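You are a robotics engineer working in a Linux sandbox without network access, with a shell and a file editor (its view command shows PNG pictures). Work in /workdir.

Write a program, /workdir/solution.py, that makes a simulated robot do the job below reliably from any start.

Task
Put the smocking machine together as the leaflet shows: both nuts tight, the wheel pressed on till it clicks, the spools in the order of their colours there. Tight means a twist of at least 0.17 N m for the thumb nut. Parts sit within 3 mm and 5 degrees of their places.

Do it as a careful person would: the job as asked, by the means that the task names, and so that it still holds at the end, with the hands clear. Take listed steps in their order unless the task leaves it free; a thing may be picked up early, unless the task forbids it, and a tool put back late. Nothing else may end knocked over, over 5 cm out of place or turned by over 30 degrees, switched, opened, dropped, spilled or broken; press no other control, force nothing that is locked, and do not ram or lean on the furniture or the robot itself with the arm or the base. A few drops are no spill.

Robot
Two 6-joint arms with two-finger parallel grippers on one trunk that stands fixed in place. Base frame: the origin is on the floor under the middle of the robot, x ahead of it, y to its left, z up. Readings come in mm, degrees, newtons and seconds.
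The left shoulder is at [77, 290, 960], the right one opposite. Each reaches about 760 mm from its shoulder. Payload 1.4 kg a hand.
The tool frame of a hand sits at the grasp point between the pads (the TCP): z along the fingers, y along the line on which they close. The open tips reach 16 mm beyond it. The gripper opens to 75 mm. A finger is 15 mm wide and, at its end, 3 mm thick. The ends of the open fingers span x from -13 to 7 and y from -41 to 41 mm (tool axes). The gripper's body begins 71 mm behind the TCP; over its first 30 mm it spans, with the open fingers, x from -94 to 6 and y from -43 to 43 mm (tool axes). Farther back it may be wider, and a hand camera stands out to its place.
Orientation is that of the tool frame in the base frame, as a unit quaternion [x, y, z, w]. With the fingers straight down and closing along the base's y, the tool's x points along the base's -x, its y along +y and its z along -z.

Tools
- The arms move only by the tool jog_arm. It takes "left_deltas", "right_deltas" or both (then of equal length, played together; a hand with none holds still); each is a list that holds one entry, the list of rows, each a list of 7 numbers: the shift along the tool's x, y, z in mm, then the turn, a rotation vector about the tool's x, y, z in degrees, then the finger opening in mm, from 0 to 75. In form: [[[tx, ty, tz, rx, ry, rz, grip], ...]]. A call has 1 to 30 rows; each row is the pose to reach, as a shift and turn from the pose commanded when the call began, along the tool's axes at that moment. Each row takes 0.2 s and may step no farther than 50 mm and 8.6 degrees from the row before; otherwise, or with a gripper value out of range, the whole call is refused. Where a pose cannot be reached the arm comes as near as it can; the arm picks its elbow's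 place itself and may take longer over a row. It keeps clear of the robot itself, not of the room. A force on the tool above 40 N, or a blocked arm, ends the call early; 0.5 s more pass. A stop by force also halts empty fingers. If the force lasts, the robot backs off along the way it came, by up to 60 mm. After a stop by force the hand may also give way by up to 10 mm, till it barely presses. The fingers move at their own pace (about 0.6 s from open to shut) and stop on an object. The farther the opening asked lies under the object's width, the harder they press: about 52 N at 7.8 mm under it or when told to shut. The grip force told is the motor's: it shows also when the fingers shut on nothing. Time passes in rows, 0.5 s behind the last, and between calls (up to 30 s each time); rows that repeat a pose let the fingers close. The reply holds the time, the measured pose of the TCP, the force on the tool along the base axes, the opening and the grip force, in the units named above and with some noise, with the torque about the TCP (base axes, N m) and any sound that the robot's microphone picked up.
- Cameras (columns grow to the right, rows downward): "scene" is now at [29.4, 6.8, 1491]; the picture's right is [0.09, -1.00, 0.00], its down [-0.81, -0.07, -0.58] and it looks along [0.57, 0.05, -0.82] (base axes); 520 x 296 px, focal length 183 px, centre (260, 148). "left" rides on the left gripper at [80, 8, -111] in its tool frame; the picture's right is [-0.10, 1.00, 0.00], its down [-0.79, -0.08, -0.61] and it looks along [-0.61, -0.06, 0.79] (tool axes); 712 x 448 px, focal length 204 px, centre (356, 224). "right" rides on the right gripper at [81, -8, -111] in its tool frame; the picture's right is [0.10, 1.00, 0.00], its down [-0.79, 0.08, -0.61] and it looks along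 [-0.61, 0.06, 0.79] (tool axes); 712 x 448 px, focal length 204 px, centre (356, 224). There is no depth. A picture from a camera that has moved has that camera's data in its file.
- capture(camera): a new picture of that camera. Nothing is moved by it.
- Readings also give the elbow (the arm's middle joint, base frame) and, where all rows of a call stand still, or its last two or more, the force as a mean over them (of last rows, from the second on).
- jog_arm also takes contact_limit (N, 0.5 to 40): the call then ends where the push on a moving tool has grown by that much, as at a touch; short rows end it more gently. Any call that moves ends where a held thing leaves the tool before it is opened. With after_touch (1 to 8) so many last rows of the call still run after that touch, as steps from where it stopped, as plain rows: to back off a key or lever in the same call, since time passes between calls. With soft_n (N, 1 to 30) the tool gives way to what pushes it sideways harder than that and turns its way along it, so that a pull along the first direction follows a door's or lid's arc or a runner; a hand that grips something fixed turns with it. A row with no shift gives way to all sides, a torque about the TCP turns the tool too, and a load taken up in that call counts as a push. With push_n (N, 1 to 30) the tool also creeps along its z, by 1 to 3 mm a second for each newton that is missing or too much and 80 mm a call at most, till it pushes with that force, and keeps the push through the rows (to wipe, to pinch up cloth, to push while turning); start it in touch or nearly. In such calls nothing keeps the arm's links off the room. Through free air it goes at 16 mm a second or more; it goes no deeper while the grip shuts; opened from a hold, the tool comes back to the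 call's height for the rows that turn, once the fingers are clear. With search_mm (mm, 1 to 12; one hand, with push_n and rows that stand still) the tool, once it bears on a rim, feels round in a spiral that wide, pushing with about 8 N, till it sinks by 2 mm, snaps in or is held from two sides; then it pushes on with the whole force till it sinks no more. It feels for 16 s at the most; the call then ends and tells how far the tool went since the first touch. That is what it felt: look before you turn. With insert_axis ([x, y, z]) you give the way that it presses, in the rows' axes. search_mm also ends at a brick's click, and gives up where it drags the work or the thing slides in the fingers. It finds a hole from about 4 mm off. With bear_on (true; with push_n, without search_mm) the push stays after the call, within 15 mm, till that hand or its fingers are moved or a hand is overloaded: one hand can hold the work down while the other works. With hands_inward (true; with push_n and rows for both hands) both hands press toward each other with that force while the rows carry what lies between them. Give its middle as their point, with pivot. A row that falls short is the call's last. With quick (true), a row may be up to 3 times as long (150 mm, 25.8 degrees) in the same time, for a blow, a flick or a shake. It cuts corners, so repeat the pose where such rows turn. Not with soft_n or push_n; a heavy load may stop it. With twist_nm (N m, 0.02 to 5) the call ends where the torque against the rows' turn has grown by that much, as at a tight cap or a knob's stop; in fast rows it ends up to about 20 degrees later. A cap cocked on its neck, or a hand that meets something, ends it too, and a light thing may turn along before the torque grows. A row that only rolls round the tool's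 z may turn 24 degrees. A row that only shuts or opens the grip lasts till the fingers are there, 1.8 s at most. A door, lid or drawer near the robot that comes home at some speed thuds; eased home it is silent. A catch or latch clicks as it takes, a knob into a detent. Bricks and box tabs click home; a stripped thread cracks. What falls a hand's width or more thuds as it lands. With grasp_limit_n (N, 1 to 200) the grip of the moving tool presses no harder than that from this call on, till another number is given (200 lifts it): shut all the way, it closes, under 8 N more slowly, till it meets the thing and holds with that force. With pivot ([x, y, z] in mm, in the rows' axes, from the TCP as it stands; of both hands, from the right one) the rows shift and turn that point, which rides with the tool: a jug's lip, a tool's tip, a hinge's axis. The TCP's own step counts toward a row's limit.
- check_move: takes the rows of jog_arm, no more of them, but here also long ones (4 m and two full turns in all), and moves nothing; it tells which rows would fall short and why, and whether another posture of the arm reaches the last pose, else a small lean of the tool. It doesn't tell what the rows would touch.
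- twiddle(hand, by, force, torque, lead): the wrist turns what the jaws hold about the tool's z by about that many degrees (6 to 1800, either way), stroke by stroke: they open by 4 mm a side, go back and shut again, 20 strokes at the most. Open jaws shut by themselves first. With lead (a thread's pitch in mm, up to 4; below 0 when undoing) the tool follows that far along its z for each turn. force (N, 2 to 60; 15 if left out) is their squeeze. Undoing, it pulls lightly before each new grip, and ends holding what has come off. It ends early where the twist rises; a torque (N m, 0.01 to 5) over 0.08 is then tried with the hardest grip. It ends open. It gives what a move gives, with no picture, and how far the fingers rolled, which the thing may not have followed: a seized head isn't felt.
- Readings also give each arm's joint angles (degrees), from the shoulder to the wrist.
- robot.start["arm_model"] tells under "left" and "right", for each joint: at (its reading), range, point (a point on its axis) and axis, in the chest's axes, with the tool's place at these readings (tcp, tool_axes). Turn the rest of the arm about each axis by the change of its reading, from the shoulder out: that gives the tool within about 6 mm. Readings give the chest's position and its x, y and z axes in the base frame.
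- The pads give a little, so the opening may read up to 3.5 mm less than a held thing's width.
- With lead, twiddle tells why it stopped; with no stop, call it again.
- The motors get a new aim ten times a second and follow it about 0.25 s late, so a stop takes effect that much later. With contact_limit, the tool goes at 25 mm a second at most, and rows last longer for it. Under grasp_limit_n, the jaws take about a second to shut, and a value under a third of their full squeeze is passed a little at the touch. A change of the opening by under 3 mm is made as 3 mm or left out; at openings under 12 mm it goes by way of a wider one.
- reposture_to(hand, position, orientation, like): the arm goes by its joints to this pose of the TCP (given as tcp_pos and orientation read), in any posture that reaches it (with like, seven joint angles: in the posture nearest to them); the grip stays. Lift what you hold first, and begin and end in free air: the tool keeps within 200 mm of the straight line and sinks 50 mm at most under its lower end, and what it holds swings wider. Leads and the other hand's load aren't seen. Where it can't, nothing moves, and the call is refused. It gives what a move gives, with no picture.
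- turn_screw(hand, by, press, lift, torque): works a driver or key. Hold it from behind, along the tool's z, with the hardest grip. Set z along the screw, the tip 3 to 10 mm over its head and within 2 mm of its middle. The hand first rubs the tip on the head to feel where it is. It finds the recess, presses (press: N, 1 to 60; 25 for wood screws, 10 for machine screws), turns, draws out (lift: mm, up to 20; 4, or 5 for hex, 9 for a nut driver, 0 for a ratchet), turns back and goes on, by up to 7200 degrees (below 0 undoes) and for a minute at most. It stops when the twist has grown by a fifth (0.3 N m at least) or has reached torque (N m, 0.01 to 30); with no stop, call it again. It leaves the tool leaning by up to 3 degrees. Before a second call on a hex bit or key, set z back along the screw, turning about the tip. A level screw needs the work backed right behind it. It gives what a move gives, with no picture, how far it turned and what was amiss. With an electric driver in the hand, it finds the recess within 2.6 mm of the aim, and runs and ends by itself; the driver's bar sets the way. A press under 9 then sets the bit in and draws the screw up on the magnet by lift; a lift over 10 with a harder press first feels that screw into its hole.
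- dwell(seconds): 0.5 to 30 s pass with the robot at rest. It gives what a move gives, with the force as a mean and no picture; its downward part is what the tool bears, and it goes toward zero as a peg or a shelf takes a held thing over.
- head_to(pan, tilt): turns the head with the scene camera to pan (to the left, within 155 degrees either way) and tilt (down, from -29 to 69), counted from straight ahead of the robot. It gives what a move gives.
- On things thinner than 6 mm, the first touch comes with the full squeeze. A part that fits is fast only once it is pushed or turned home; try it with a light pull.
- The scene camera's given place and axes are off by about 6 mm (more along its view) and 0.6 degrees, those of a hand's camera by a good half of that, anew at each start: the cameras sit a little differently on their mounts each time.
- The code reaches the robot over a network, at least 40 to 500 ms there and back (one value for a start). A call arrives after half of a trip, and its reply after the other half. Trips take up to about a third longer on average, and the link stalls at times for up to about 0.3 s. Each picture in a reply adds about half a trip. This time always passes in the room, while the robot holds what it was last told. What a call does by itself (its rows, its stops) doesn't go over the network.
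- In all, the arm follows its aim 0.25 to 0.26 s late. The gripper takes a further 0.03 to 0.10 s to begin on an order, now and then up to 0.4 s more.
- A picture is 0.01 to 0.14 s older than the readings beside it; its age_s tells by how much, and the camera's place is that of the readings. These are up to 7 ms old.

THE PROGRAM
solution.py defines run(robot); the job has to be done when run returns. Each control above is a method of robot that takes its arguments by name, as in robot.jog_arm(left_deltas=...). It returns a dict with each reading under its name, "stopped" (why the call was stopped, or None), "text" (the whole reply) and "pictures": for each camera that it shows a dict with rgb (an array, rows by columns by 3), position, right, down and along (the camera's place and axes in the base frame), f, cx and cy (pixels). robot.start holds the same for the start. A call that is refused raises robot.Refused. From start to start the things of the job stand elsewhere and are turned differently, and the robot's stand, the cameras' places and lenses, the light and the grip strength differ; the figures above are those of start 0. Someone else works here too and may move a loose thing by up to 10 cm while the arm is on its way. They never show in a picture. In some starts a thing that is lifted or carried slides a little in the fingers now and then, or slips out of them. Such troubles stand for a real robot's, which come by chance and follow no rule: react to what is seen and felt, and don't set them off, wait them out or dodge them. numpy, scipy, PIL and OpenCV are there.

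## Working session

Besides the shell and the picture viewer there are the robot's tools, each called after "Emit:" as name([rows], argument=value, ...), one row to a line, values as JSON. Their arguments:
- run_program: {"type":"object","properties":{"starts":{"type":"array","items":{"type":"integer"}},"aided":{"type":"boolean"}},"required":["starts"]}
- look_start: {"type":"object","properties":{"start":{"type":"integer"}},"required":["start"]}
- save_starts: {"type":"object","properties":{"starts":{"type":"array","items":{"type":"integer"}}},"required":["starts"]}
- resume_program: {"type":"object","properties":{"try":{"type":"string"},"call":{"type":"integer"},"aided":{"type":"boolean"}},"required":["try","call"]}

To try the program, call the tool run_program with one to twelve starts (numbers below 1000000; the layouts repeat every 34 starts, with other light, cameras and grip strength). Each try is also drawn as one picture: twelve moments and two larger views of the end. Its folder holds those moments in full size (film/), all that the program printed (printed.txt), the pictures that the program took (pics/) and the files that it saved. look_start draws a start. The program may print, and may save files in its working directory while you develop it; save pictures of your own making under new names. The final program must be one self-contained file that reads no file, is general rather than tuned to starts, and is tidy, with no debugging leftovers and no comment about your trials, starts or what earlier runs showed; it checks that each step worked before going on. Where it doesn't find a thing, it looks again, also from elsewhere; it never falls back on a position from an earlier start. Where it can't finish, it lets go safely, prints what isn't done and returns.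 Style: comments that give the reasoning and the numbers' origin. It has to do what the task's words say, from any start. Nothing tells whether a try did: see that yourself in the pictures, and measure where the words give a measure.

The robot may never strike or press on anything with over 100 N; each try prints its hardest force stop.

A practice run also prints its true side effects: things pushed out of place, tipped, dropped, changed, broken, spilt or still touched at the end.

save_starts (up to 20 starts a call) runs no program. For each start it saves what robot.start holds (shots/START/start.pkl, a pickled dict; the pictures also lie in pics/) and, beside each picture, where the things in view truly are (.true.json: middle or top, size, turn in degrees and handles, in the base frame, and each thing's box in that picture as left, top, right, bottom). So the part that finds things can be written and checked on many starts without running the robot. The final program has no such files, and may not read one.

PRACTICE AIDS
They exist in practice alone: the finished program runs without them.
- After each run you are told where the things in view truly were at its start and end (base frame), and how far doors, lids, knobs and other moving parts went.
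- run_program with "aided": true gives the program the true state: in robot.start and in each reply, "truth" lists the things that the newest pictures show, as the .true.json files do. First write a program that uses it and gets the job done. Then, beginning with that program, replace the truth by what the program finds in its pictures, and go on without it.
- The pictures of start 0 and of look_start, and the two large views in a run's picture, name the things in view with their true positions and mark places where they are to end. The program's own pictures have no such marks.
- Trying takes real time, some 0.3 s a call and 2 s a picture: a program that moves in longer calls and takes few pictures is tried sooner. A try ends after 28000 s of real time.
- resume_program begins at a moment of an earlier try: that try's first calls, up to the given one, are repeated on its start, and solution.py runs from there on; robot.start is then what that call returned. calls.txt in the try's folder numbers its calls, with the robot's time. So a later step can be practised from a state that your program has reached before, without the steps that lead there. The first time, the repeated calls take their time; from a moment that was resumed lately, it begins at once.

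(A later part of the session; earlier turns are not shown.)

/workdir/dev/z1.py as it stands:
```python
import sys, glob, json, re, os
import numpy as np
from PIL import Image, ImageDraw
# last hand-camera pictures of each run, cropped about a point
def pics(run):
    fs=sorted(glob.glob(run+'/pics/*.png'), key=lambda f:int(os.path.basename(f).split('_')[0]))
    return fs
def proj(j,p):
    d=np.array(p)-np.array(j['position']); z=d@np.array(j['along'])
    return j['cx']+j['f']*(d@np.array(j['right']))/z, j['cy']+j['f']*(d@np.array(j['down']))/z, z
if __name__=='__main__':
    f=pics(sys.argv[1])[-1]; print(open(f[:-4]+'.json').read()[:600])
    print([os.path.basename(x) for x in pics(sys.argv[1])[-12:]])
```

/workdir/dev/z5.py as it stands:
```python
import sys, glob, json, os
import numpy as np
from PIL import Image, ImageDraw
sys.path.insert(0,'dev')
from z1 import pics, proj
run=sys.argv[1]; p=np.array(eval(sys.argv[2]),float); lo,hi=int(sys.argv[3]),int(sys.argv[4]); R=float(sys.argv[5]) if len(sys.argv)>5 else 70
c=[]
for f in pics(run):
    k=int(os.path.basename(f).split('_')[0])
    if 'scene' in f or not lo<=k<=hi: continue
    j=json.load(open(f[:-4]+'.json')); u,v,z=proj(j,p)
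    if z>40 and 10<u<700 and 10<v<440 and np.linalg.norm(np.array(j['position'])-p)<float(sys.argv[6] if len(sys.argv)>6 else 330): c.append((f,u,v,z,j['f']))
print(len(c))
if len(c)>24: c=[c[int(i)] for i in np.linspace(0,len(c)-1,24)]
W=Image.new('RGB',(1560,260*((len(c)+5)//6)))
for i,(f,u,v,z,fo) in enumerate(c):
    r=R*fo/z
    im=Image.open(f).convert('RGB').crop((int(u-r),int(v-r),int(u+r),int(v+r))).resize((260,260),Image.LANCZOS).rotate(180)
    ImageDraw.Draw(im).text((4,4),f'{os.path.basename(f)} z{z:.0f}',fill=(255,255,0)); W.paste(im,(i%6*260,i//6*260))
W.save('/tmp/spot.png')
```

Emit:
run_program(starts=[376,377,378,379,380,381,382,383,384,385,386,387])

```text
start 376: the program ran to its end; ended at 1990 s after 835 calls; force stops 0; side effects: none; picture: runs/042_start376/film.png
truly, at the start (base frame, mm): slotted cheek middle [610.0, 285.0, 793.0], turned -90.0 degrees; bearing block middle [545.0, 328.0, 756.0], turned 47.0 degrees; top strap middle [376.0, 326.0, 753.0], turned -58.0 degrees; slotted cheek middle [610.0, 215.0, 793.0], turned -90.0 degrees; bearing block middle [448.0, 389.0, 756.0], turned 112.0 degrees; top strap middle [631.0, 131.0, 753.0], turned 110.0 degrees; drive roller middle [560.0, -260.0, 767.0], turned 180.0 degrees; top roller middle [630.0, -250.0, 767.0], turned 180.0 degrees; gathering spool middle [475.0, 135.0, 764.0], turned 88.0 degrees; gathering spool middle [472.0, 248.0, 764.0], turned -20.0 degrees; gathering spool middle [558.0, 129.0, 764.0], turned -116.0 degrees; gathering spool middle [533.0, 376.0, 764.0], turned 95.0 degrees; gathering spool middle [491.0, 362.0, 764.0], turned -61.0 degrees; thumb nut middle [447.0, -118.0, 756.0], turned -69.0 degrees; thumb nut middle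 [390.0, -392.0, 756.0], turned -175.0 degrees; hand wheel middle [436.0, -320.0, 773.0], turned 180.0 degrees
truly, at the end (base frame, mm): slotted cheek middle [587.0, 85.0, 795.0], turned -90.0 degrees; bearing block middle [585.0, -86.0, 800.0], turned 90.0 degrees; top strap middle [586.0, 85.0, 824.0], turned -90.0 degrees; slotted cheek middle [585.0, -85.0, 795.0], turned -90.0 degrees; bearing block middle [587.0, 84.0, 800.0], turned 90.0 degrees; top strap middle [585.0, -85.0, 824.0], turned 89.0 degrees; drive roller middle [586.0, -10.0, 787.0], turned -1.0 degrees; top roller middle [586.0, 0.0, 813.0], turned 179.0 degrees; gathering spool middle [514.0, 81.0, 780.0], turned -21.0 degrees; gathering spool middle [514.0, 41.0, 780.0], turned -30.0 degrees; gathering spool middle [514.0, 1.0, 780.0], turned -103.0 degrees; gathering spool middle [514.0, -39.0, 780.0], turned 116.0 degrees; gathering spool middle [513.0, -79.0, 780.0], turned -171.0 degrees; thumb nut middle [602.0, -85.0, 836.0], turned -133.0 degrees; thumb nut middle [603.0, 85.0, 836.0], turned -171.0 degrees; hand wheel middle [585.0, -110.0, 787.0], turned -1.0 degrees
fitted: right cheek
fitted: left cheek
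fitted: drive roller
fitted: right bearing block
fitted: left bearing block
fitted: top roller
fitted: right top strap
fitted: left top strap
fitted: right thumb nut
fitted: left thumb nut
fitted: hand wheel
fitted: spool 1 from the left
fitted: spool 2 from the left
fitted: spool 3 from the left
fitted: spool 4 from the left
fitted: spool 5 from the left
the machine is put together

start 377: the program ran to its end; ended at 2099 s after 802 calls; force stops 0; side effects: none; picture: runs/042_start377/film.png
truly, at the start (base frame, mm): slotted cheek middle [560.0, 235.0, 793.0], turned -90.0 degrees; bearing block middle [483.0, 358.0, 752.0], turned -178.0 degrees; top strap middle [342.0, -46.0, 753.0], turned 104.0 degrees; slotted cheek middle [560.0, 165.0, 793.0], turned -90.0 degrees; bearing block middle [358.0, 384.0, 747.0], turned -150.0 degrees; top strap middle [465.0, 86.0, 753.0], turned -54.0 degrees; drive roller middle [510.0, -310.0, 767.0], turned 180.0 degrees; top roller middle [580.0, -300.0, 767.0], turned 180.0 degrees; gathering spool middle [404.0, -143.0, 764.0], turned 65.0 degrees; gathering spool middle [501.0, 223.0, 764.0], turned 179.0 degrees; gathering spool middle [528.0, 101.0, 764.0], turned -129.0 degrees; gathering spool middle [436.0, 252.0, 764.0], turned -113.0 degrees; gathering spool middle [379.0, 266.0, 764.0], turned 8.0 degrees; thumb nut middle [447.0, -247.0, 756.0], turned 12.0 degrees; thumb nut middle [344.0, -176.0, 756.0], turned -150.0 degrees; hand wheel middle [387.0, -370.0, 773.0], turned 180.0 degrees
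truly, at the end (base frame, mm): slotted cheek middle [536.0, 34.0, 795.0], turned -90.0 degrees; bearing block middle [535.0, -136.0, 800.0], turned 90.0 degrees; top strap middle [535.0, -136.0, 824.0], turned 90.0 degrees; slotted cheek middle [535.0, -136.0, 795.0], turned -90.0 degrees; bearing block middle [536.0, 34.0, 800.0], turned -90.0 degrees; top strap middle [536.0, 34.0, 824.0], turned -90.0 degrees; drive roller middle [536.0, -61.0, 787.0], turned 0.0 degrees; top roller middle [536.0, -51.0, 813.0], turned 180.0 degrees; gathering spool middle [463.0, 29.0, 780.0], turned 48.0 degrees; gathering spool middle [463.0, -10.0, 780.0], turned 95.0 degrees; gathering spool middle [463.0, -49.0, 780.0], turned -153.0 degrees; gathering spool middle [463.0, -90.0, 780.0], turned -86.0 degrees; gathering spool middle [464.0, -130.0, 780.0], turned -100.0 degrees; thumb nut middle [552.0, -136.0, 836.0], turned -50.0 degrees; thumb nut middle [553.0, 34.0, 836.0], turned -156.0 degrees; hand wheel middle [535.0, -161.0, 787.0], turned 180.0 degrees
fitted: right cheek
fitted: left cheek
fitted: drive roller
fitted: right bearing block
fitted: left bearing block
fitted: top roller
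right top strap: the top strap is not where it was
fitted: right top strap
fitted: left top strap
fitted: right thumb nut
fitted: left thumb nut
fitted: hand wheel
fitted: spool 1 from the left
fitted: spool 2 from the left
fitted: spool 3 from the left
fitted: spool 4 from the left
fitted: spool 5 from the left
the machine is put together

start 378: the program ran to its end; ended at 1983 s after 802 calls; force stops 0; side effects: none; picture: runs/042_start378/film.png
truly, at the start (base frame, mm): slotted cheek middle [560.0, 185.0, 793.0], turned -90.0 degrees; bearing block middle [357.0, 290.0, 756.0], turned -54.0 degrees; top strap middle [330.0, 158.0, 753.0], turned -13.0 degrees; slotted cheek middle [560.0, 115.0, 793.0], turned -90.0 degrees; bearing block middle [365.0, 247.0, 756.0], turned 163.0 degrees; top strap middle [451.0, 41.0, 753.0], turned -73.0 degrees; drive roller middle [510.0, -360.0, 767.0], turned 180.0 degrees; top roller middle [580.0, -350.0, 767.0], turned 180.0 degrees; gathering spool middle [377.0, 36.0, 764.0], turned -20.0 degrees; gathering spool middle [490.0, 331.0, 751.0], turned -1.0 degrees; gathering spool middle [587.0, 64.0, 764.0], turned 154.0 degrees; gathering spool middle [489.0, 202.0, 764.0], turned -89.0 degrees; gathering spool middle [380.0, 150.0, 764.0], turned -90.0 degrees; thumb nut middle [401.0, -237.0, 756.0], turned -176.0 degrees; thumb nut middle [625.0, -343.0, 756.0], turned 66.0 degrees; hand wheel middle [386.0, -420.0, 773.0], turned 180.0 degrees
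truly, at the end (base frame, mm): slotted cheek middle [536.0, -15.0, 795.0], turned -90.0 degrees; bearing block middle [536.0, -15.0, 800.0], turned -90.0 degrees; top strap middle [537.0, -15.0, 824.0], turned -91.0 degrees; slotted cheek middle [536.0, -185.0, 795.0], turned -90.0 degrees; bearing block middle [536.0, -185.0, 800.0], turned 90.0 degrees; top strap middle [535.0, -185.0, 824.0], turned -90.0 degrees; drive roller middle [536.0, -110.0, 787.0], turned 0.0 degrees; top roller middle [536.0, -100.0, 813.0], turned 0.0 degrees; gathering spool middle [464.0, -20.0, 780.0], turned 71.0 degrees; gathering spool middle [464.0, -59.0, 780.0], turned 179.0 degrees; gathering spool middle [464.0, -100.0, 780.0], turned 165.0 degrees; gathering spool middle [463.0, -139.0, 780.0], turned 179.0 degrees; gathering spool middle [463.0, -179.0, 780.0], turned 162.0 degrees; thumb nut middle [552.0, -185.0, 836.0], turned 147.0 degrees; thumb nut middle [553.0, -15.0, 836.0], turned 73.0 degrees; hand wheel middle [535.0, -210.0, 787.0], turned 180.0 degrees
fitted: right cheek
fitted: left cheek
fitted: drive roller
fitted: right bearing block
fitted: left bearing block
fitted: top roller
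fitted: right top strap
fitted: left top strap
fitted: right thumb nut
fitted: left thumb nut
fitted: hand wheel
fitted: spool 1 from the left
fitted: spool 2 from the left
fitted: spool 3 from the left
fitted: spool 4 from the left
fitted: spool 5 from the left
the machine is put together

start 379: the program ran to its end; ended at 2170 s after 791 calls; force stops 0; side effects: none; picture: runs/042_start379/film.png
truly, at the start (base frame, mm): slotted cheek middle [460.0, 285.0, 793.0], turned -90.0 degrees; bearing block middle [391.0, 482.0, 747.0], turned -169.0 degrees; top strap middle [228.0, 280.0, 753.0], turned 115.0 degrees; slotted cheek middle [460.0, 215.0, 793.0], turned -90.0 degrees; bearing block middle [382.0, 428.0, 747.0], turned -91.0 degrees; top strap middle [392.0, 151.0, 753.0], turned 19.0 degrees; drive roller middle [410.0, -260.0, 767.0], turned 180.0 degrees; top roller middle [480.0, -250.0, 767.0], turned 180.0 degrees; gathering spool middle [487.0, 130.0, 764.0], turned 111.0 degrees; gathering spool middle [324.0, 288.0, 764.0], turned 104.0 degrees; gathering spool middle [334.0, 142.0, 764.0], turned -57.0 degrees; gathering spool middle [357.0, 350.0, 764.0], turned -79.0 degrees; gathering spool middle [443.0, 357.0, 764.0], turned 107.0 degrees; thumb nut middle [357.0, -157.0, 756.0], turned 102.0 degrees; thumb nut middle [221.0, -21.0, 756.0], turned -161.0 degrees; hand wheel middle [286.0, -320.0, 773.0], turned 180.0 degrees
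truly, at the end (base frame, mm): slotted cheek middle [436.0, 85.0, 795.0], turned -90.0 degrees; bearing block middle [436.0, 85.0, 800.0], turned 90.0 degrees; top strap middle [436.0, 85.0, 824.0], turned 90.0 degrees; slotted cheek middle [434.0, -85.0, 795.0], turned -91.0 degrees; bearing block middle [434.0, -86.0, 800.0], turned -91.0 degrees; top strap middle [434.0, -86.0, 824.0], turned 89.0 degrees; drive roller middle [435.0, -9.0, 787.0], turned 179.0 degrees; top roller middle [435.0, 0.0, 813.0], turned -1.0 degrees; gathering spool middle [364.0, 81.0, 780.0], turned -39.0 degrees; gathering spool middle [363.0, 41.0, 780.0], turned -54.0 degrees; gathering spool middle [363.0, 1.0, 780.0], turned 112.0 degrees; gathering spool middle [363.0, -39.0, 780.0], turned 169.0 degrees; gathering spool middle [362.0, -79.0, 780.0], turned -33.0 degrees; thumb nut middle [451.0, -85.0, 836.0], turned 117.0 degrees; thumb nut middle [452.0, 85.0, 836.0], turned 87.0 degrees; hand wheel middle [434.0, -110.0, 787.0], turned 179.0 degrees
fitted: right cheek
fitted: left cheek
fitted: drive roller
fitted: right bearing block
fitted: left bearing block
fitted: top roller
fitted: right top strap
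fitted: left top strap
fitted: right thumb nut
fitted: left thumb nut
fitted: hand wheel
fitted: spool 1 from the left
fitted: spool 2 from the left
fitted: spool 3 from the left
fitted: spool 4 from the left
fitted: spool 5 from the left
the machine is put together

start 380: the program ran to its end; ended at 1102 s after 439 calls; force stops 0; side effects: none; picture: runs/042_start380/film.png
truly, at the start (base frame, mm): slotted cheek middle [510.0, 235.0, 793.0], turned -90.0 degrees; bearing block middle [515.0, 372.0, 747.0], turned 74.0 degrees; top strap middle [311.0, -11.0, 753.0], turned 151.0 degrees; slotted cheek middle [510.0, 165.0, 793.0], turned -90.0 degrees; bearing block middle [486.0, 320.0, 756.0], turned 2.0 degrees; top strap middle [410.0, 110.0, 753.0], turned -90.0 degrees; drive roller middle [460.0, -310.0, 767.0], turned 180.0 degrees; top roller middle [530.0, -300.0, 767.0], turned 180.0 degrees; gathering spool middle [330.0, 150.0, 764.0], turned -90.0 degrees; gathering spool middle [362.0, 303.0, 764.0], turned -113.0 degrees; gathering spool middle [475.0, 108.0, 764.0], turned 123.0 degrees; gathering spool middle [376.0, 378.0, 751.0], turned -175.0 degrees; gathering spool middle [364.0, 406.0, 755.0], turned -111.0 degrees; thumb nut middle [355.0, -114.0, 756.0], turned 168.0 degrees; thumb nut middle [292.0, -71.0, 756.0], turned 113.0 degrees; hand wheel middle [336.0, -370.0, 773.0], turned 180.0 degrees
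truly, at the end (base frame, mm): slotted cheek middle [485.0, 35.0, 795.0], turned -90.0 degrees; bearing block middle [485.0, 36.0, 800.0], turned 89.0 degrees; top strap middle [311.0, -11.0, 753.0], turned 151.0 degrees; slotted cheek middle [485.0, -135.0, 795.0], turned -90.0 degrees; bearing block middle [485.0, -134.0, 800.0], turned 90.0 degrees; top strap middle [410.0, 110.0, 753.0], turned -90.0 degrees; drive roller middle [485.0, -60.0, 787.0], turned -38.0 degrees; top roller middle [485.0, -56.0, 822.0], turned -164.0 degrees; gathering spool middle [330.0, 150.0, 764.0], turned -90.0 degrees; gathering spool middle [362.0, 303.0, 764.0], turned -113.0 degrees; gathering spool middle [475.0, 108.0, 764.0], turned 123.0 degrees; gathering spool middle [376.0, 378.0, 751.0], turned -175.0 degrees; gathering spool middle [364.0, 406.0, 755.0], turned -111.0 degrees; thumb nut middle [355.0, -114.0, 756.0], turned 168.0 degrees; thumb nut middle [292.0, -71.0, 756.0], turned 113.0 degrees; hand wheel middle [336.0, -370.0, 773.0], turned 180.0 degrees
fitted: right cheek
fitted: left cheek
fitted: drive roller
fitted: right bearing block
fitted: left bearing block
top roller: stopped in row 24 (right hand): the held thing left the tool; the commanded pose is now the measured one
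top roller: the top roller is not where it was
top roller: the top roller is not where it was
top roller: the top roller is not where it was
top roller: no grasp brings the top roller to its place
top roller: no grasp brings the top roller to its place
top roller: no grasp brings the top roller to its place
top roller: no grasp brings the top roller to its place
top roller: no grasp brings the top roller to its place
top roller: no grasp brings the top roller to its place
top roller: no grasp brings the top roller to its place
top roller: no grasp brings the top roller to its place
giving up: no grasp brings the top roller to its place
not done: top roller, right top strap, left top strap, right thumb nut, left thumb nut, hand wheel, spool 1 from the left, spool 2 from the left, spool 3 from the left, spool 4 from the left, spool 5 from the left

start 381: the program ran to its end; ended at 1838 s after 737 calls; force stops 0; side effects: none; picture: runs/042_start381/film.png
truly, at the start (base frame, mm): slotted cheek middle [510.0, 185.0, 793.0], turned -90.0 degrees; bearing block middle [389.0, 179.0, 756.0], turned -164.0 degrees; top strap middle [255.0, 134.0, 744.0], turned -17.0 degrees; slotted cheek middle [510.0, 115.0, 793.0], turned -90.0 degrees; bearing block middle [510.0, 270.0, 756.0], turned 30.0 degrees; top strap middle [373.0, 61.0, 753.0], turned -20.0 degrees; drive roller middle [460.0, -360.0, 767.0], turned 180.0 degrees; top roller middle [530.0, -350.0, 767.0], turned 180.0 degrees; gathering spool middle [510.0, 34.0, 764.0], turned 101.0 degrees; gathering spool middle [384.0, 280.0, 764.0], turned 41.0 degrees; gathering spool middle [330.0, 50.0, 764.0], turned -90.0 degrees; gathering spool middle [306.0, 203.0, 764.0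], turned -90.0 degrees; gathering spool middle [410.0, 222.0, 764.0], turned -76.0 degrees; thumb nut middle [360.0, -255.0, 756.0], turned -135.0 degrees; thumb nut middle [313.0, -181.0, 756.0], turned -173.0 degrees; hand wheel middle [337.0, -420.0, 773.0], turned 180.0 degrees
truly, at the end (base frame, mm): slotted cheek middle [486.0, -15.0, 795.0], turned -90.0 degrees; bearing block middle [485.0, -186.0, 800.0], turned 90.0 degrees; top strap middle [486.0, -16.0, 824.0], turned -90.0 degrees; slotted cheek middle [485.0, -185.0, 795.0], turned -90.0 degrees; bearing block middle [486.0, -15.0, 800.0], turned 90.0 degrees; top strap middle [485.0, -186.0, 824.0], turned -90.0 degrees; drive roller middle [485.0, -111.0, 787.0], turned 179.0 degrees; top roller middle [485.0, -101.0, 813.0], turned 0.0 degrees; gathering spool middle [413.0, -20.0, 780.0], turned -137.0 degrees; gathering spool middle [413.0, -60.0, 780.0], turned -89.0 degrees; gathering spool middle [413.0, -101.0, 780.0], turned -119.0 degrees; gathering spool middle [413.0, -141.0, 780.0], turned -57.0 degrees; gathering spool middle [412.0, -180.0, 780.0], turned -86.0 degrees; thumb nut middle [502.0, -185.0, 836.0], turned -139.0 degrees; thumb nut middle [502.0, -15.0, 836.0], turned 106.0 degrees; hand wheel middle [485.0, -212.0, 787.0], turned 180.0 degrees
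fitted: right cheek
fitted: left cheek
fitted: drive roller
fitted: right bearing block
fitted: left bearing block
fitted: top roller
fitted: right top strap
fitted: left top strap
fitted: right thumb nut
fitted: left thumb nut
fitted: hand wheel
fitted: spool 1 from the left
fitted: spool 2 from the left
fitted: spool 3 from the left
fitted: spool 4 from the left
fitted: spool 5 from the left
the machine is put together

start 382: the program ran to its end; ended at 2386 s after 903 calls; force stops 0; side effects: none; picture: runs/042_start382/film.png
truly, at the start (base frame, mm): slotted cheek middle [510.0, 335.0, 793.0], turned -90.0 degrees; bearing block middle [439.0, 366.0, 756.0], turned 2.0 degrees; top strap middle [299.0, 105.0, 753.0], turned -146.0 degrees; slotted cheek middle [510.0, 265.0, 793.0], turned -90.0 degrees; bearing block middle [366.0, 342.0, 756.0], turned 149.0 degrees; top strap middle [350.0, -8.0, 753.0], turned -76.0 degrees; drive roller middle [460.0, -210.0, 767.0], turned 180.0 degrees; top roller middle [530.0, -200.0, 767.0], turned 180.0 degrees; gathering spool middle [521.0, 185.0, 764.0], turned -35.0 degrees; gathering spool middle [450.0, 418.0, 764.0], turned -69.0 degrees; gathering spool middle [330.0, 200.0, 764.0], turned -90.0 degrees; gathering spool middle [304.0, 336.0, 764.0], turned -63.0 degrees; gathering spool middle [389.0, 443.0, 764.0], turned -116.0 degrees; thumb nut middle [358.0, -92.0, 756.0], turned -81.0 degrees; thumb nut middle [262.0, -296.0, 751.0], turned 117.0 degrees; hand wheel middle [336.0, -270.0, 773.0], turned 180.0 degrees
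truly, at the end (base frame, mm): slotted cheek middle [485.0, 135.0, 795.0], turned -90.0 degrees; bearing block middle [485.0, 136.0, 800.0], turned -90.0 degrees; top strap middle [485.0, 135.0, 824.0], turned -90.0 degrees; slotted cheek middle [485.0, -35.0, 795.0], turned -90.0 degrees; bearing block middle [485.0, -34.0, 800.0], turned 90.0 degrees; top strap middle [485.0, -35.0, 824.0], turned -90.0 degrees; drive roller middle [485.0, 41.0, 787.0], turned 0.0 degrees; top roller middle [485.0, 51.0, 813.0], turned 0.0 degrees; gathering spool middle [413.0, 130.0, 780.0], turned -52.0 degrees; gathering spool middle [412.0, 90.0, 780.0], turned 11.0 degrees; gathering spool middle [412.0, 51.0, 780.0], turned -110.0 degrees; gathering spool middle [412.0, 10.0, 780.0], turned -92.0 degrees; gathering spool middle [412.0, -29.0, 780.0], turned -176.0 degrees; thumb nut middle [501.0, -35.0, 836.0], turned -120.0 degrees; thumb nut middle [502.0, 135.0, 836.0], turned -12.0 degrees; hand wheel middle [485.0, -60.0, 787.0], turned 180.0 degrees
fitted: right cheek
fitted: left cheek
fitted: drive roller
fitted: right bearing block
fitted: left bearing block
fitted: top roller
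fitted: right top strap
fitted: left top strap
fitted: right thumb nut
left thumb nut: the left arm does not reach there
fitted: left thumb nut
fitted: hand wheel
fitted: spool 1 from the left
fitted: spool 2 from the left
fitted: spool 3 from the left
fitted: spool 4 from the left
fitted: spool 5 from the left
the machine is put together

start 383: the program ran to its end; ended at 2247 s after 737 calls; force stops 0; side effects: none; picture: runs/042_start383/film.png
truly, at the start (base frame, mm): slotted cheek middle [510.0, 285.0, 793.0], turned -90.0 degrees; bearing block middle [494.0, 389.0, 756.0], turned -121.0 degrees; top strap middle [247.0, 354.0, 744.0], turned 180.0 degrees; slotted cheek middle [510.0, 215.0, 793.0], turned -90.0 degrees; bearing block middle [376.0, 450.0, 747.0], turned -41.0 degrees; top strap middle [437.0, 198.0, 753.0], turned -25.0 degrees; drive roller middle [460.0, -260.0, 767.0], turned 180.0 degrees; top roller middle [530.0, -250.0, 767.0], turned 180.0 degrees; gathering spool middle [334.0, 174.0, 764.0], turned 83.0 degrees; gathering spool middle [445.0, 274.0, 764.0], turned 145.0 degrees; gathering spool middle [539.0, 128.0, 764.0], turned -87.0 degrees; gathering spool middle [402.0, 350.0, 764.0], turned -64.0 degrees; gathering spool middle [307.0, 303.0, 764.0], turned 141.0 degrees; thumb nut middle [321.0, -58.0, 756.0], turned -61.0 degrees; thumb nut middle [300.0, -230.0, 756.0], turned -94.0 degrees; hand wheel middle [337.0, -320.0, 773.0], turned 180.0 degrees
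truly, at the end (base frame, mm): slotted cheek middle [485.0, 86.0, 795.0], turned -90.0 degrees; bearing block middle [485.0, -84.0, 800.0], turned -90.0 degrees; top strap middle [486.0, 86.0, 824.0], turned 90.0 degrees; slotted cheek middle [485.0, -84.0, 795.0], turned -90.0 degrees; bearing block middle [485.0, 86.0, 800.0], turned -90.0 degrees; top strap middle [484.0, -85.0, 824.0], turned -90.0 degrees; drive roller middle [485.0, -9.0, 787.0], turned 178.0 degrees; top roller middle [484.0, 0.0, 813.0], turned 0.0 degrees; gathering spool middle [412.0, 81.0, 780.0], turned 72.0 degrees; gathering spool middle [413.0, 41.0, 780.0], turned 46.0 degrees; gathering spool middle [413.0, 1.0, 780.0], turned 94.0 degrees; gathering spool middle [413.0, -39.0, 780.0], turned -105.0 degrees; gathering spool middle [412.0, -79.0, 780.0], turned 22.0 degrees; thumb nut middle [501.0, -84.0, 836.0], turned -90.0 degrees; thumb nut middle [502.0, 86.0, 836.0], turned 5.0 degrees; hand wheel middle [484.0, -110.0, 787.0], turned 180.0 degrees
fitted: right cheek
fitted: left cheek
fitted: drive roller
fitted: right bearing block
fitted: left bearing block
fitted: top roller
fitted: right top strap
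fitted: left top strap
fitted: right thumb nut
fitted: left thumb nut
fitted: hand wheel
fitted: spool 1 from the left
fitted: spool 2 from the left
spool 3 from the left: the spool is not where it was
fitted: spool 3 from the left
fitted: spool 4 from the left
fitted: spool 5 from the left
the machine is put together

start 384: the program ran to its end; ended at 2126 s after 850 calls; force stops 0; side effects: none; picture: runs/042_start384/film.png
truly, at the start (base frame, mm): slotted cheek middle [460.0, 235.0, 793.0], turned -90.0 degrees; bearing block middle [441.0, 360.0, 751.0], turned -80.0 degrees; top strap middle [191.0, -7.0, 744.0], turned -10.0 degrees; slotted cheek middle [460.0, 165.0, 793.0], turned -90.0 degrees; bearing block middle [386.0, 208.0, 756.0], turned 76.0 degrees; top strap middle [371.0, -210.0, 753.0], turned 169.0 degrees; drive roller middle [410.0, -310.0, 767.0], turned 180.0 degrees; top roller middle [480.0, -300.0, 767.0], turned 180.0 degrees; gathering spool middle [404.0, 118.0, 764.0], turned -129.0 degrees; gathering spool middle [375.0, 377.0, 755.0], turned 92.0 degrees; gathering spool middle [285.0, -108.0, 764.0], turned -7.0 degrees; gathering spool middle [270.0, 345.0, 764.0], turned -2.0 degrees; gathering spool middle [324.0, 431.0, 755.0], turned -43.0 degrees; thumb nut middle [318.0, -253.0, 756.0], turned 5.0 degrees; thumb nut middle [234.0, -115.0, 756.0], turned 36.0 degrees; hand wheel middle [286.0, -370.0, 773.0], turned 180.0 degrees
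truly, at the end (base frame, mm): slotted cheek middle [435.0, 34.0, 795.0], turned -90.0 degrees; bearing block middle [434.0, 34.0, 800.0], turned 90.0 degrees; top strap middle [435.0, 34.0, 824.0], turned -90.0 degrees; slotted cheek middle [435.0, -136.0, 795.0], turned -90.0 degrees; bearing block middle [435.0, -136.0, 800.0], turned 90.0 degrees; top strap middle [435.0, -136.0, 824.0], turned 91.0 degrees; drive roller middle [435.0, -63.0, 787.0], turned 180.0 degrees; top roller middle [435.0, -52.0, 813.0], turned -179.0 degrees; gathering spool middle [363.0, 30.0, 780.0], turned -169.0 degrees; gathering spool middle [362.0, -10.0, 780.0], turned -58.0 degrees; gathering spool middle [362.0, -51.0, 780.0], turned -126.0 degrees; gathering spool middle [362.0, -90.0, 780.0], turned -130.0 degrees; gathering spool middle [362.0, -130.0, 780.0], turned -144.0 degrees; thumb nut middle [452.0, -136.0, 836.0], turned -41.0 degrees; thumb nut middle [451.0, 34.0, 836.0], turned 144.0 degrees; hand wheel middle [435.0, -163.0, 787.0], turned -180.0 degrees
fitted: right cheek
fitted: left cheek
fitted: drive roller
fitted: right bearing block
fitted: left bearing block
fitted: top roller
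fitted: right top strap
fitted: left top strap
fitted: right thumb nut
fitted: left thumb nut
fitted: hand wheel
fitted: spool 1 from the left
fitted: spool 2 from the left
fitted: spool 3 from the left
fitted: spool 4 from the left
fitted: spool 5 from the left
not done: hand wheel

start 385: the program ran to its end; ended at 1886 s after 776 calls; force stops 0; side effects: none; picture: runs/042_start385/film.png
truly, at the start (base frame, mm): slotted cheek middle [510.0, 285.0, 793.0], turned -90.0 degrees; bearing block middle [422.0, 475.0, 747.0], turned 132.0 degrees; top strap middle [295.0, -33.0, 753.0], turned 97.0 degrees; slotted cheek middle [510.0, 215.0, 793.0], turned -90.0 degrees; bearing block middle [369.0, 295.0, 756.0], turned 151.0 degrees; top strap middle [466.0, 143.0, 753.0], turned -13.0 degrees; drive roller middle [460.0, -260.0, 767.0], turned 180.0 degrees; top roller middle [530.0, -250.0, 767.0], turned 180.0 degrees; gathering spool middle [447.0, 207.0, 764.0], turned 149.0 degrees; gathering spool middle [347.0, 421.0, 751.0], turned -2.0 degrees; gathering spool middle [376.0, 208.0, 764.0], turned 2.0 degrees; gathering spool middle [411.0, 366.0, 764.0], turned -41.0 degrees; gathering spool middle [310.0, 271.0, 764.0], turned 77.0 degrees; thumb nut middle [332.0, -72.0, 756.0], turned 18.0 degrees; thumb nut middle [277.0, -140.0, 756.0], turned -29.0 degrees; hand wheel middle [337.0, -320.0, 773.0], turned 180.0 degrees
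truly, at the end (base frame, mm): slotted cheek middle [485.0, 84.0, 795.0], turned -90.0 degrees; bearing block middle [485.0, 84.0, 800.0], turned 90.0 degrees; top strap middle [484.0, -86.0, 824.0], turned 89.0 degrees; slotted cheek middle [484.0, -85.0, 795.0], turned -90.0 degrees; bearing block middle [484.0, -86.0, 800.0], turned 90.0 degrees; top strap middle [484.0, 85.0, 824.0], turned 90.0 degrees; drive roller middle [484.0, -11.0, 787.0], turned 0.0 degrees; top roller middle [485.0, -1.0, 813.0], turned 0.0 degrees; gathering spool middle [413.0, 79.0, 780.0], turned 129.0 degrees; gathering spool middle [413.0, 39.0, 780.0], turned -58.0 degrees; gathering spool middle [413.0, 0.0, 780.0], turned -38.0 degrees; gathering spool middle [412.0, -39.0, 780.0], turned -120.0 degrees; gathering spool middle [412.0, -79.0, 780.0], turned -54.0 degrees; thumb nut middle [501.0, -86.0, 836.0], turned -46.0 degrees; thumb nut middle [501.0, 84.0, 836.0], turned 48.0 degrees; hand wheel middle [484.0, -112.0, 787.0], turned 180.0 degrees
fitted: right cheek
fitted: left cheek
fitted: drive roller
fitted: right bearing block
fitted: left bearing block
fitted: top roller
fitted: right top strap
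fitted: left top strap
fitted: right thumb nut
left thumb nut: the thumb nut is not where it was
fitted: left thumb nut
fitted: hand wheel
fitted: spool 1 from the left
fitted: spool 2 from the left
fitted: spool 3 from the left
fitted: spool 4 from the left
fitted: spool 5 from the left
the machine is put together

start 386: the program ran to its end; ended at 2176 s after 836 calls; force stops 0; side effects: none; picture: runs/042_start386/film.png
truly, at the start (base frame, mm): slotted cheek middle [560.0, 235.0, 793.0], turned -90.0 degrees; bearing block middle [525.0, 390.0, 747.0], turned -2.0 degrees; top strap middle [303.0, 124.0, 747.0], turned 171.0 degrees; slotted cheek middle [560.0, 165.0, 793.0], turned -90.0 degrees; bearing block middle [563.0, 286.0, 756.0], turned -16.0 degrees; top strap middle [442.0, 132.0, 753.0], turned 88.0 degrees; drive roller middle [510.0, -310.0, 767.0], turned 180.0 degrees; top roller middle [580.0, -300.0, 767.0], turned 180.0 degrees; gathering spool middle [475.0, 91.0, 764.0], turned 132.0 degrees; gathering spool middle [491.0, 321.0, 764.0], turned 50.0 degrees; gathering spool middle [582.0, 107.0, 764.0], turned 19.0 degrees; gathering spool middle [405.0, 446.0, 755.0], turned -17.0 degrees; gathering spool middle [497.0, 274.0, 764.0], turned -173.0 degrees; thumb nut middle [398.0, -180.0, 756.0], turned 28.0 degrees; thumb nut middle [638.0, -309.0, 756.0], turned 57.0 degrees; hand wheel middle [387.0, -370.0, 773.0], turned 180.0 degrees
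truly, at the end (base frame, mm): slotted cheek middle [537.0, 34.0, 795.0], turned -90.0 degrees; bearing block middle [537.0, 34.0, 800.0], turned -90.0 degrees; top strap middle [537.0, 34.0, 824.0], turned 90.0 degrees; slotted cheek middle [535.0, -136.0, 795.0], turned -90.0 degrees; bearing block middle [535.0, -136.0, 800.0], turned -90.0 degrees; top strap middle [535.0, -136.0, 824.0], turned 90.0 degrees; drive roller middle [536.0, -61.0, 787.0], turned -1.0 degrees; top roller middle [536.0, -51.0, 813.0], turned -1.0 degrees; gathering spool middle [465.0, 30.0, 780.0], turned 175.0 degrees; gathering spool middle [464.0, -10.0, 780.0], turned -83.0 degrees; gathering spool middle [464.0, -50.0, 780.0], turned -25.0 degrees; gathering spool middle [463.0, -89.0, 780.0], turned -6.0 degrees; gathering spool middle [463.0, -130.0, 780.0], turned 57.0 degrees; thumb nut middle [552.0, -136.0, 836.0], turned -30.0 degrees; thumb nut middle [553.0, 34.0, 836.0], turned 53.0 degrees; hand wheel middle [534.0, -162.0, 787.0], turned 179.0 degrees
fitted: right cheek
fitted: left cheek
fitted: drive roller
right bearing block: the bearing block is not where it was
fitted: right bearing block
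fitted: left bearing block
fitted: top roller
fitted: right top strap
fitted: left top strap
fitted: right thumb nut
fitted: left thumb nut
fitted: hand wheel
fitted: spool 1 from the left
fitted: spool 2 from the left
fitted: spool 3 from the left
fitted: spool 4 from the left
fitted: spool 5 from the left
the machine is put together

start 387: the program ran to its end; ended at 1961 s after 771 calls; force stops 0; side effects: none; picture: runs/042_start387/film.png
truly, at the start (base frame, mm): slotted cheek middle [510.0, 235.0, 793.0], turned -90.0 degrees; bearing block middle [500.0, 333.0, 756.0], turned -40.0 degrees; top strap middle [258.0, 313.0, 751.0], turned -103.0 degrees; slotted cheek middle [510.0, 165.0, 793.0], turned -90.0 degrees; bearing block middle [403.0, 361.0, 747.0], turned -94.0 degrees; top strap middle [399.0, 139.0, 753.0], turned 31.0 degrees; drive roller middle [460.0, -310.0, 767.0], turned 180.0 degrees; top roller middle [530.0, -300.0, 767.0], turned 180.0 degrees; gathering spool middle [437.0, 87.0, 764.0], turned -164.0 degrees; gathering spool middle [399.0, 223.0, 764.0], turned 128.0 degrees; gathering spool middle [503.0, 99.0, 764.0], turned 104.0 degrees; gathering spool middle [427.0, 287.0, 764.0], turned 110.0 degrees; gathering spool middle [441.0, 346.0, 764.0], turned 42.0 degrees; thumb nut middle [417.0, -238.0, 756.0], turned 110.0 degrees; thumb nut middle [319.0, -150.0, 756.0], turned 129.0 degrees; hand wheel middle [336.0, -370.0, 773.0], turned 180.0 degrees
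truly, at the end (base frame, mm): slotted cheek middle [486.0, 34.0, 795.0], turned -90.0 degrees; bearing block middle [485.0, -136.0, 800.0], turned 90.0 degrees; top strap middle [487.0, 34.0, 824.0], turned 90.0 degrees; slotted cheek middle [485.0, -136.0, 795.0], turned -90.0 degrees; bearing block middle [486.0, 34.0, 800.0], turned -90.0 degrees; top strap middle [485.0, -136.0, 824.0], turned 90.0 degrees; drive roller middle [485.0, -60.0, 787.0], turned 179.0 degrees; top roller middle [486.0, -51.0, 813.0], turned 179.0 degrees; gathering spool middle [413.0, 31.0, 780.0], turned -123.0 degrees; gathering spool middle [413.0, -10.0, 780.0], turned -33.0 degrees; gathering spool middle [413.0, -50.0, 780.0], turned 10.0 degrees; gathering spool middle [413.0, -90.0, 780.0], turned 45.0 degrees; gathering spool middle [413.0, -130.0, 780.0], turned 72.0 degrees; thumb nut middle [501.0, -136.0, 836.0], turned 39.0 degrees; thumb nut middle [503.0, 34.0, 836.0], turned 126.0 degrees; hand wheel middle [484.0, -161.0, 787.0], turned 179.0 degrees
fitted: right cheek
fitted: left cheek
fitted: drive roller
fitted: right bearing block
fitted: left bearing block
fitted: top roller
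fitted: right top strap
fitted: left top strap
fitted: right thumb nut
fitted: left thumb nut
fitted: hand wheel
fitted: spool 1 from the left
fitted: spool 2 from the left
fitted: spool 3 from the left
fitted: spool 4 from the left
fitted: spool 5 from the left
the machine is put together
```

```bash
cd /workdir; export OMP_NUM_THREADS=1; grep -n "left the tool" runs/042_start380/calls.txt | head; awk 'NR>=225 && NR<=330' runs/042_start380/calls.txt | cut -c1-110 | grep -v jog_arm | tr '\n' ';' | cut -c1-2500; echo; ls runs/042_start380/pics/*.png | sed 's/.*\///' | sort -n | tail -70 | tr '\n' ' '
```

```text
226 473.0 s capture;228 478.5 s capture;232 483.8 s capture;234 489.4 s capture;237 493.2 s capture;239 498.8 s capture;241 501.4 s capture;243 503.7 s capture;246 508.3 s capture;248 512.3 s capture;250 514.9 s capture;253 525.0 s capture;255 527.5 s capture;257 533.5 s capture;259 535.5 s capture;268 548.3 s capture;271 552.6 s capture;276 571.7 s capture;278 574.3 s capture;281 584.4 s capture;283 586.9 s capture;285 592.5 s capture;287 595.7 s capture;289 598.6 s capture;292 637.1 s capture;295 648.7 s capture;297 651.5 s capture;300 661.5 s capture;302 664.0 s capture;304 669.7 s capture;306 672.4 s capture;308 675.5 s capture;310 711.2 s capture;314 728.4 s capture;316 731.0 s capture;319 741.0 s capture;321 743.5 s capture;323 748.2 s capture;325 751.2 s capture;327 754.3 s capture;330 793.2 s capture;

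307_right.png 313_left.png 315_left.png 318_right.png 320_right.png 323_right.png 325_right.png 327_right.png 331_right.png 334_left.png 336_left.png 339_right.png 341_right.png 344_right.png 346_right.png 348_right.png 351_right.png 355_left.png 357_left.png 360_right.png 362_right.png 364_right.png 367_right.png 369_right.png 373_left.png 375_left.png 377_left.png 379_left.png 381_left.png 383_left.png 386_right.png 388_right.png 390_right.png 392_right.png 395_right.png 399_left.png 401_left.png 404_right.png 406_right.png 409_left.png 411_left.png 414_left.png 416_left.png 418_left.png 421_right.png 424_right.png 427_left.png 429_left.png 432_right.png 434_right.png 437_left.png 439_left.png 442_right.png 445_right.png 448_left.png 450_left.png 453_right.png 455_right.png 458_left.png 460_left.png 463_right.png 465_right.png 469_left.png 471_left.png 474_right.png 476_right.png 479_left.png 481_left.png 484_right.png 486_right.png 
```

```bash
cd /workdir; cat src/i_plan.py
```

```text
from h_leaflet import *
# ----------------------------------------------------------------------------
# Choosing the arm and the grasp, and the stops on the way where one grasp does not serve both ends
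# ----------------------------------------------------------------------------

# From the wrist's pitch joint to the fingertips. A push along this line does not bend the soft wrist.
STIFF_LINE = unit([44, 0, 256])
HOVER = 12.0  # mm over a part from which it is looked at
LEEWAY = 1.5  # mm of the hand's margins that are given up as a last resort
PICK_ROOM, RELEASE_ROOM = 8.0, 5.0  # mm by which the fingers open past a part's width, at the least


class Station:
    """A pose in which a part is taken or left, and what each way of holding it there costs (inf: can't be done).
    way: the line along which it comes and goes; care: how much a stiff push along that line matters;
    askew: degrees by which the fingers turn the part round the upright as they shut; sides: the arms that may serve it;
    shunned: poses of the tool that have failed there, and their costs."""

    def __init__(self, kind, T, way=Z * 30, room=PICK_ROOM, care=1.0, leeway=LEEWAY, askew=0, sides=(1, -1), shunned=()):
        self.kind, self.T, self.way, self.room, self.care, self.leeway = kind, T, way, room, care, leeway
        self.sides, self.shunned = sides, shunned
        self.tools = (T @ kind.alike)[:, None] @ kind.grasps  # by likeness of the part and by grasp
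        if askew:
            tips = apply(self.tools, [TIP_MIDDLE])[..., 0, :]
            self.tools = pose(R=rot(Z, askew)) @ self.tools
            self.tools[..., :3, 3] += tips - apply(self.tools, [TIP_MIDDLE])[..., 0, :]
        self.costs, self.checked = None, False

    def rate(self, arms, relief):
        self.costs = np.full((len(arms), *self.tools.shape[:2]), np.inf)
        like, grasp = np.nonzero((self.tools[..., 2, 2] < -0.35) & (np.abs(self.tools[..., 2, 1]) < 0.55))
        tools = self.tools[like, grasp]
        clear = self.clearance(relief, tools, grasp, rough=True) >= -self.leeway
        like, grasp, tools = like[clear], grasp[clear], tools[clear]
        off_line = np.degrees(np.arccos(np.clip(-(tools[:, :3, :3] @ STIFF_LINE) @ unit(self.way), -1, 1)))
        cost = self.kind.costs[grasp] / 2 + self.care * (off_line / 40) ** 2 + 12 * tools[:, 2, 1] ** 2
        for T, more in self.shunned:  # alike: the fingers close along the same line, within 20 degrees and 20 mm
            cost += more * (np.abs(tools[:, :3, 1] @ T[:3, 1]) > 0.94) * (np.linalg.norm(tools[:, :3, 3] - T[:3, 3], axis=1) < 20)
        over = tools.copy()
        over[:, 2, 3] += self.rise(tools) + HOVER
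        for costs, arm in zip(self.costs, arms):
            q = arm.joints(np.array([tools, shifted(tools, self.way), over]))
            left = spare(q).min(0)
            # The straighter the elbow, the more the hand scatters toward and away from the shoulder.
            strain = cramp(left) + arm.blindness(tools, TIP_MIDDLE) + self.care * (np.maximum(70 - q[0, :, 2], 0) / 40) ** 2
            costs[like, grasp] = np.where((left > 2) & (arm.side in self.sides), cost + strain, np.inf)
        return self

    def rise(self, tools):
        """How far the fingertips have to rise to be level with the part's top."""
        return apply(self.T, self.kind.corners)[:, 2].max() - apply(tools, [TIP_MIDDLE])[..., 0, 2]

    def clearance(self, relief, tools, grasp, **options):
        """The fingers sweep from the part's width out to the opening that lets it in."""
        clearance = np.zeros(len(tools))
        for width in np.unique(self.kind.widths[grasp]):
            for some in np.array_split(np.flatnonzero(self.kind.widths[grasp] == width), len(tools) // 200 + 1):
                clearance[some] = np.min([HAND_CLOUD.clearance(relief, tools[some], width + more, **options)
                                          for more in np.linspace(0, self.room, int(self.room // 9) + 2)], axis=0)
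        return clearance

    def check(self, relief):
        """Strikes out what the rough check let through, and marks down what passes narrowly."""
        like, grasp = np.nonzero(np.isfinite(self.costs).any(0))
        tools = self.tools[like, grasp]
        for wider, cost in ((3, 0.7), (1, 1.8)):
            narrow = self.clearance(relief, tools, grasp, wider=wider) < 0
            like, grasp, tools = like[narrow], grasp[narrow], tools[narrow]
            self.costs[:, like, grasp] += cost
        clearance = self.clearance(relief, tools, grasp)
        self.costs[:, like, grasp] += np.select([clearance >= 0, clearance >= -self.leeway], [0, 13 - 4 * clearance], np.inf)
        self.checked = True
        return self


class Move:
    """One carry: the arm, the grasp's number, the part's pose (of its likenesses) at both ends, and the tool's pose
    in the part's frame and the fingers' least room before they shut."""

    def __init__(self, arms, start, end):
        total = start.costs.min(1) + end.costs.min(1)
        k, self.grasp = np.unravel_index(total.argmin(), total.shape)
        self.arm, self.cost, self.end = arms[k], total.min(), end
        first, last = (s.costs[k, :, self.grasp].argmin() for s in (start, end))
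        self.taken, self.left = start.T @ start.kind.alike[first], end.T @ end.kind.alike[last]
        self.approach, self.room = inv(self.taken) @ start.tools[first, self.grasp], start.room


def pick_station(thing, arms, relief):
    """The station at which a loose part is taken. Where no hand can come square to it, one may come askew and wider
    open; a light part follows the shutting fingers."""
    def station(**options):
        return Station(thing.kind, thing.T, shunned=thing.missed, **options).rate(arms, relief).check(relief)

    square = station()
    if square.costs.min() < 14 or thing.kind.weight > 0.5:
        return square
    others = [station(room=2 * PICK_ROOM, askew=angle) for angle in (-28, 28)] + [station(leeway=2 * LEEWAY)]
    return min([square] + others, key=lambda s: s.costs.min() + 10 * (s is not square))


def free_spots(radius, relief, arms, count):
    """Places on the mat with room all round a part of that radius: the best few for each arm, and for both."""
    x, y = np.meshgrid(np.arange(-170, 110, 10.0), np.arange(-380, 381, 10.0))
    spots = np.c_[x.ravel(), y.ravel(), np.full(x.size, MAT)]
    inside = ((spots[:, :2] > BOARD[0] + radius + 12) & (spots[:, :2] < BOARD[1] - radius - 12)).all(1)
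    distance = cv2.distanceTransform(np.uint8(relief.heights <= MAT + 1), cv2.DIST_L2, cv2.DIST_MASK_PRECISE)
    crowding = sum(distance[tuple(relief.cells(spots).T)] < radius + room + 0.5 for room in (8, 16, 25, 40, 60))
    spots, crowding = spots[inside & (crowding < 5)], crowding[inside & (crowding < 5)]
    # An arm has the widest choice of postures some 380 mm from its shoulder.
    reach = [np.abs(np.linalg.norm((spots - apply(arm.site, shoulder(arm.side)))[:, :2], axis=1) - 380) for arm in arms]
    return spots[sorted({k for r in reach + [np.max(reach, axis=0)] if len(r) for k in distinct(-r - 30 * crowding, spots, 60, count)})]


def stops(kind, relief, arms, count, leeway=0):
    """Stations at which a part may be put down on the way. It may be let go leaning a little, and drops flat."""
    if kind in ROLLERS:  # on the mat it would roll away
        yield Station(kind, dict(HOLDERS)[kind]).rate(arms, relief)
        return
    for rest in kind.rests:
        footprint = (kind.corners @ rest.T)[:, :2]
        middle = (footprint.min(0) + footprint.max(0)) / 2
        turns = 1 if kind.round and abs(rest[2, 2]) > 0.9 else 12 if len(kind.flips) > 1 else 24
        for spot, k in itertools.product(free_spots(int(np.linalg.norm(footprint - middle, axis=1).max()), relief, arms, count), range(turns)):
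            R = rot(Z, 15 * k)
            yield Station(kind, kind.resting(R @ rest, *spot - R @ np.r_[middle, 0]), care=1.5, leeway=leeway).rate(arms, relief)


def next_move(thing, goal, arms, relief):
    """The first carry of the cheapest series, of three at most, that brings the part to the goal station."""
    start = pick_station(thing, arms, relief)
    goal.rate(arms, relief).check(relief)
    direct, extra = Move(arms, start, goal), 9.0  # what one more carry costs
    if direct.cost < extra + 3:
        return direct
    between = list(stops(thing.kind, relief, arms, 1))
    while between:
        first, last = (s.costs.min(1).ravel() for s in (start, goal))
        costs = np.array([s.costs.min(1).ravel() for s in between])
        to, onward = (costs + first).min(1) + extra, (costs + last).min(1)
        second = (costs + onward[:, None]).min(0) + extra
        totals = np.array([to + onward, to + (costs + second).min(1)])
        hops, k = np.unravel_index(totals.argmin(), totals.shape)
        if totals.min() >= direct.cost:
            break
        series = [k, (costs + costs[k] + onward[:, None]).min(1).argmin()][:hops + 1]
        if all(between[n].checked for n in series):
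            move = Move(arms, start, between[k])
            move.cost = totals.min()
            return move
        for n in series:
            if not between[n].checked:
                between[n].check(relief)
    if not np.isfinite(direct.cost):
        raise Trouble("no grasp brings the %s to its place" % thing.kind.name)
    return direct


def move_aside(start, arms, relief):
    """The cheapest carry from the start station to any free spot, if it can be the usual way up."""
    for count, leeway in ((1, 0), (5, 0), (5, 4 * LEEWAY)):
        moves = [Move(arms, start, stop) for stop in stops(start.kind, relief, arms, count, leeway)]
        for move in sorted(moves, key=lambda m: m.cost - 4 * start.kind.upright(m.end.T))[:20]:
            move = Move(arms, start, move.end.check(relief))
            if np.isfinite(move.cost):
                return move
    raise Trouble("there is no way to put the %s aside" % start.kind.name)
```

```bash
cd /workdir; export OMP_NUM_THREADS=1; python dev/z5.py runs/042_start380 "(485,-50,810)" 225 400 120 330; sed -n 205,282p runs/042_start380/calls.txt | cut -c1-60 | tr '\n' ';'
```

```text
49
205 437.2 s jog_arm;206 437.2 s capture;207 442.2 s jog_arm;208 445.7 s jog_arm;209 445.8 s capture;210 447.7 s jog_arm;211 447.7 s capture;212 450.1 s jog_arm;213 451.4 s jog_arm;214 452.8 s jog_arm;215 454.1 s jog_arm;216 454.2 s capture;217 455.9 s jog_arm;218 457.6 s jog_arm;219 457.7 s capture;220 463.0 s jog_arm;221 467.3 s jog_arm;222 467.4 s capture;223 470.1 s jog_arm;224 471.4 s jog_arm;225 473.0 s jog_arm;226 473.0 s capture;227 478.5 s jog_arm;228 478.5 s capture;229 480.9 s jog_arm;230 482.2 s jog_arm;231 483.8 s jog_arm;232 483.8 s capture;233 489.4 s jog_arm;234 489.4 s capture;235 491.8 s jog_arm;236 493.2 s jog_arm;237 493.2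 s capture;238 498.8 s jog_arm;239 498.8 s capture;240 501.4 s jog_arm;241 501.4 s capture;242 503.6 s jog_arm;243 503.7 s capture;244 505.9 s jog_arm;245 508.1 s jog_arm;246 508.3 s capture;247 512.2 s jog_arm;248 512.3 s capture;249 514.9 s jog_arm;250 514.9 s capture;251 520.8 s jog_arm;252 525.0 s jog_arm;253 525.0 s capture;254 527.5 s jog_arm;255 527.5 s capture;256 533.5 s jog_arm;257 533.5 s capture;258 535.5 s jog_arm;259 535.5 s capture;260 538.5 s jog_arm;261 539.9 s jog_arm;262 541.3 s jog_arm;263 542.6 s jog_arm;264 544.0 s jog_arm;265 545.3 s jog_arm;266 546.7 s jog_arm;267 548.3 s jog_arm;268 548.3 s capture;269 549.9 s jog_arm;270 552.6 s jog_arm;271 552.6 s capture;272 559.6 s jog_arm;273 560.5 s jog_arm;274 566.8 s jog_arm;275 571.6 s jog_arm;276 571.7 s capture;277 574.2 s jog_arm;278 574.3 s capture;279 580.0 s jog_arm;280 584.3 s jog_arm;281 584.4 s capture;282 586.8 s jog_arm;
```

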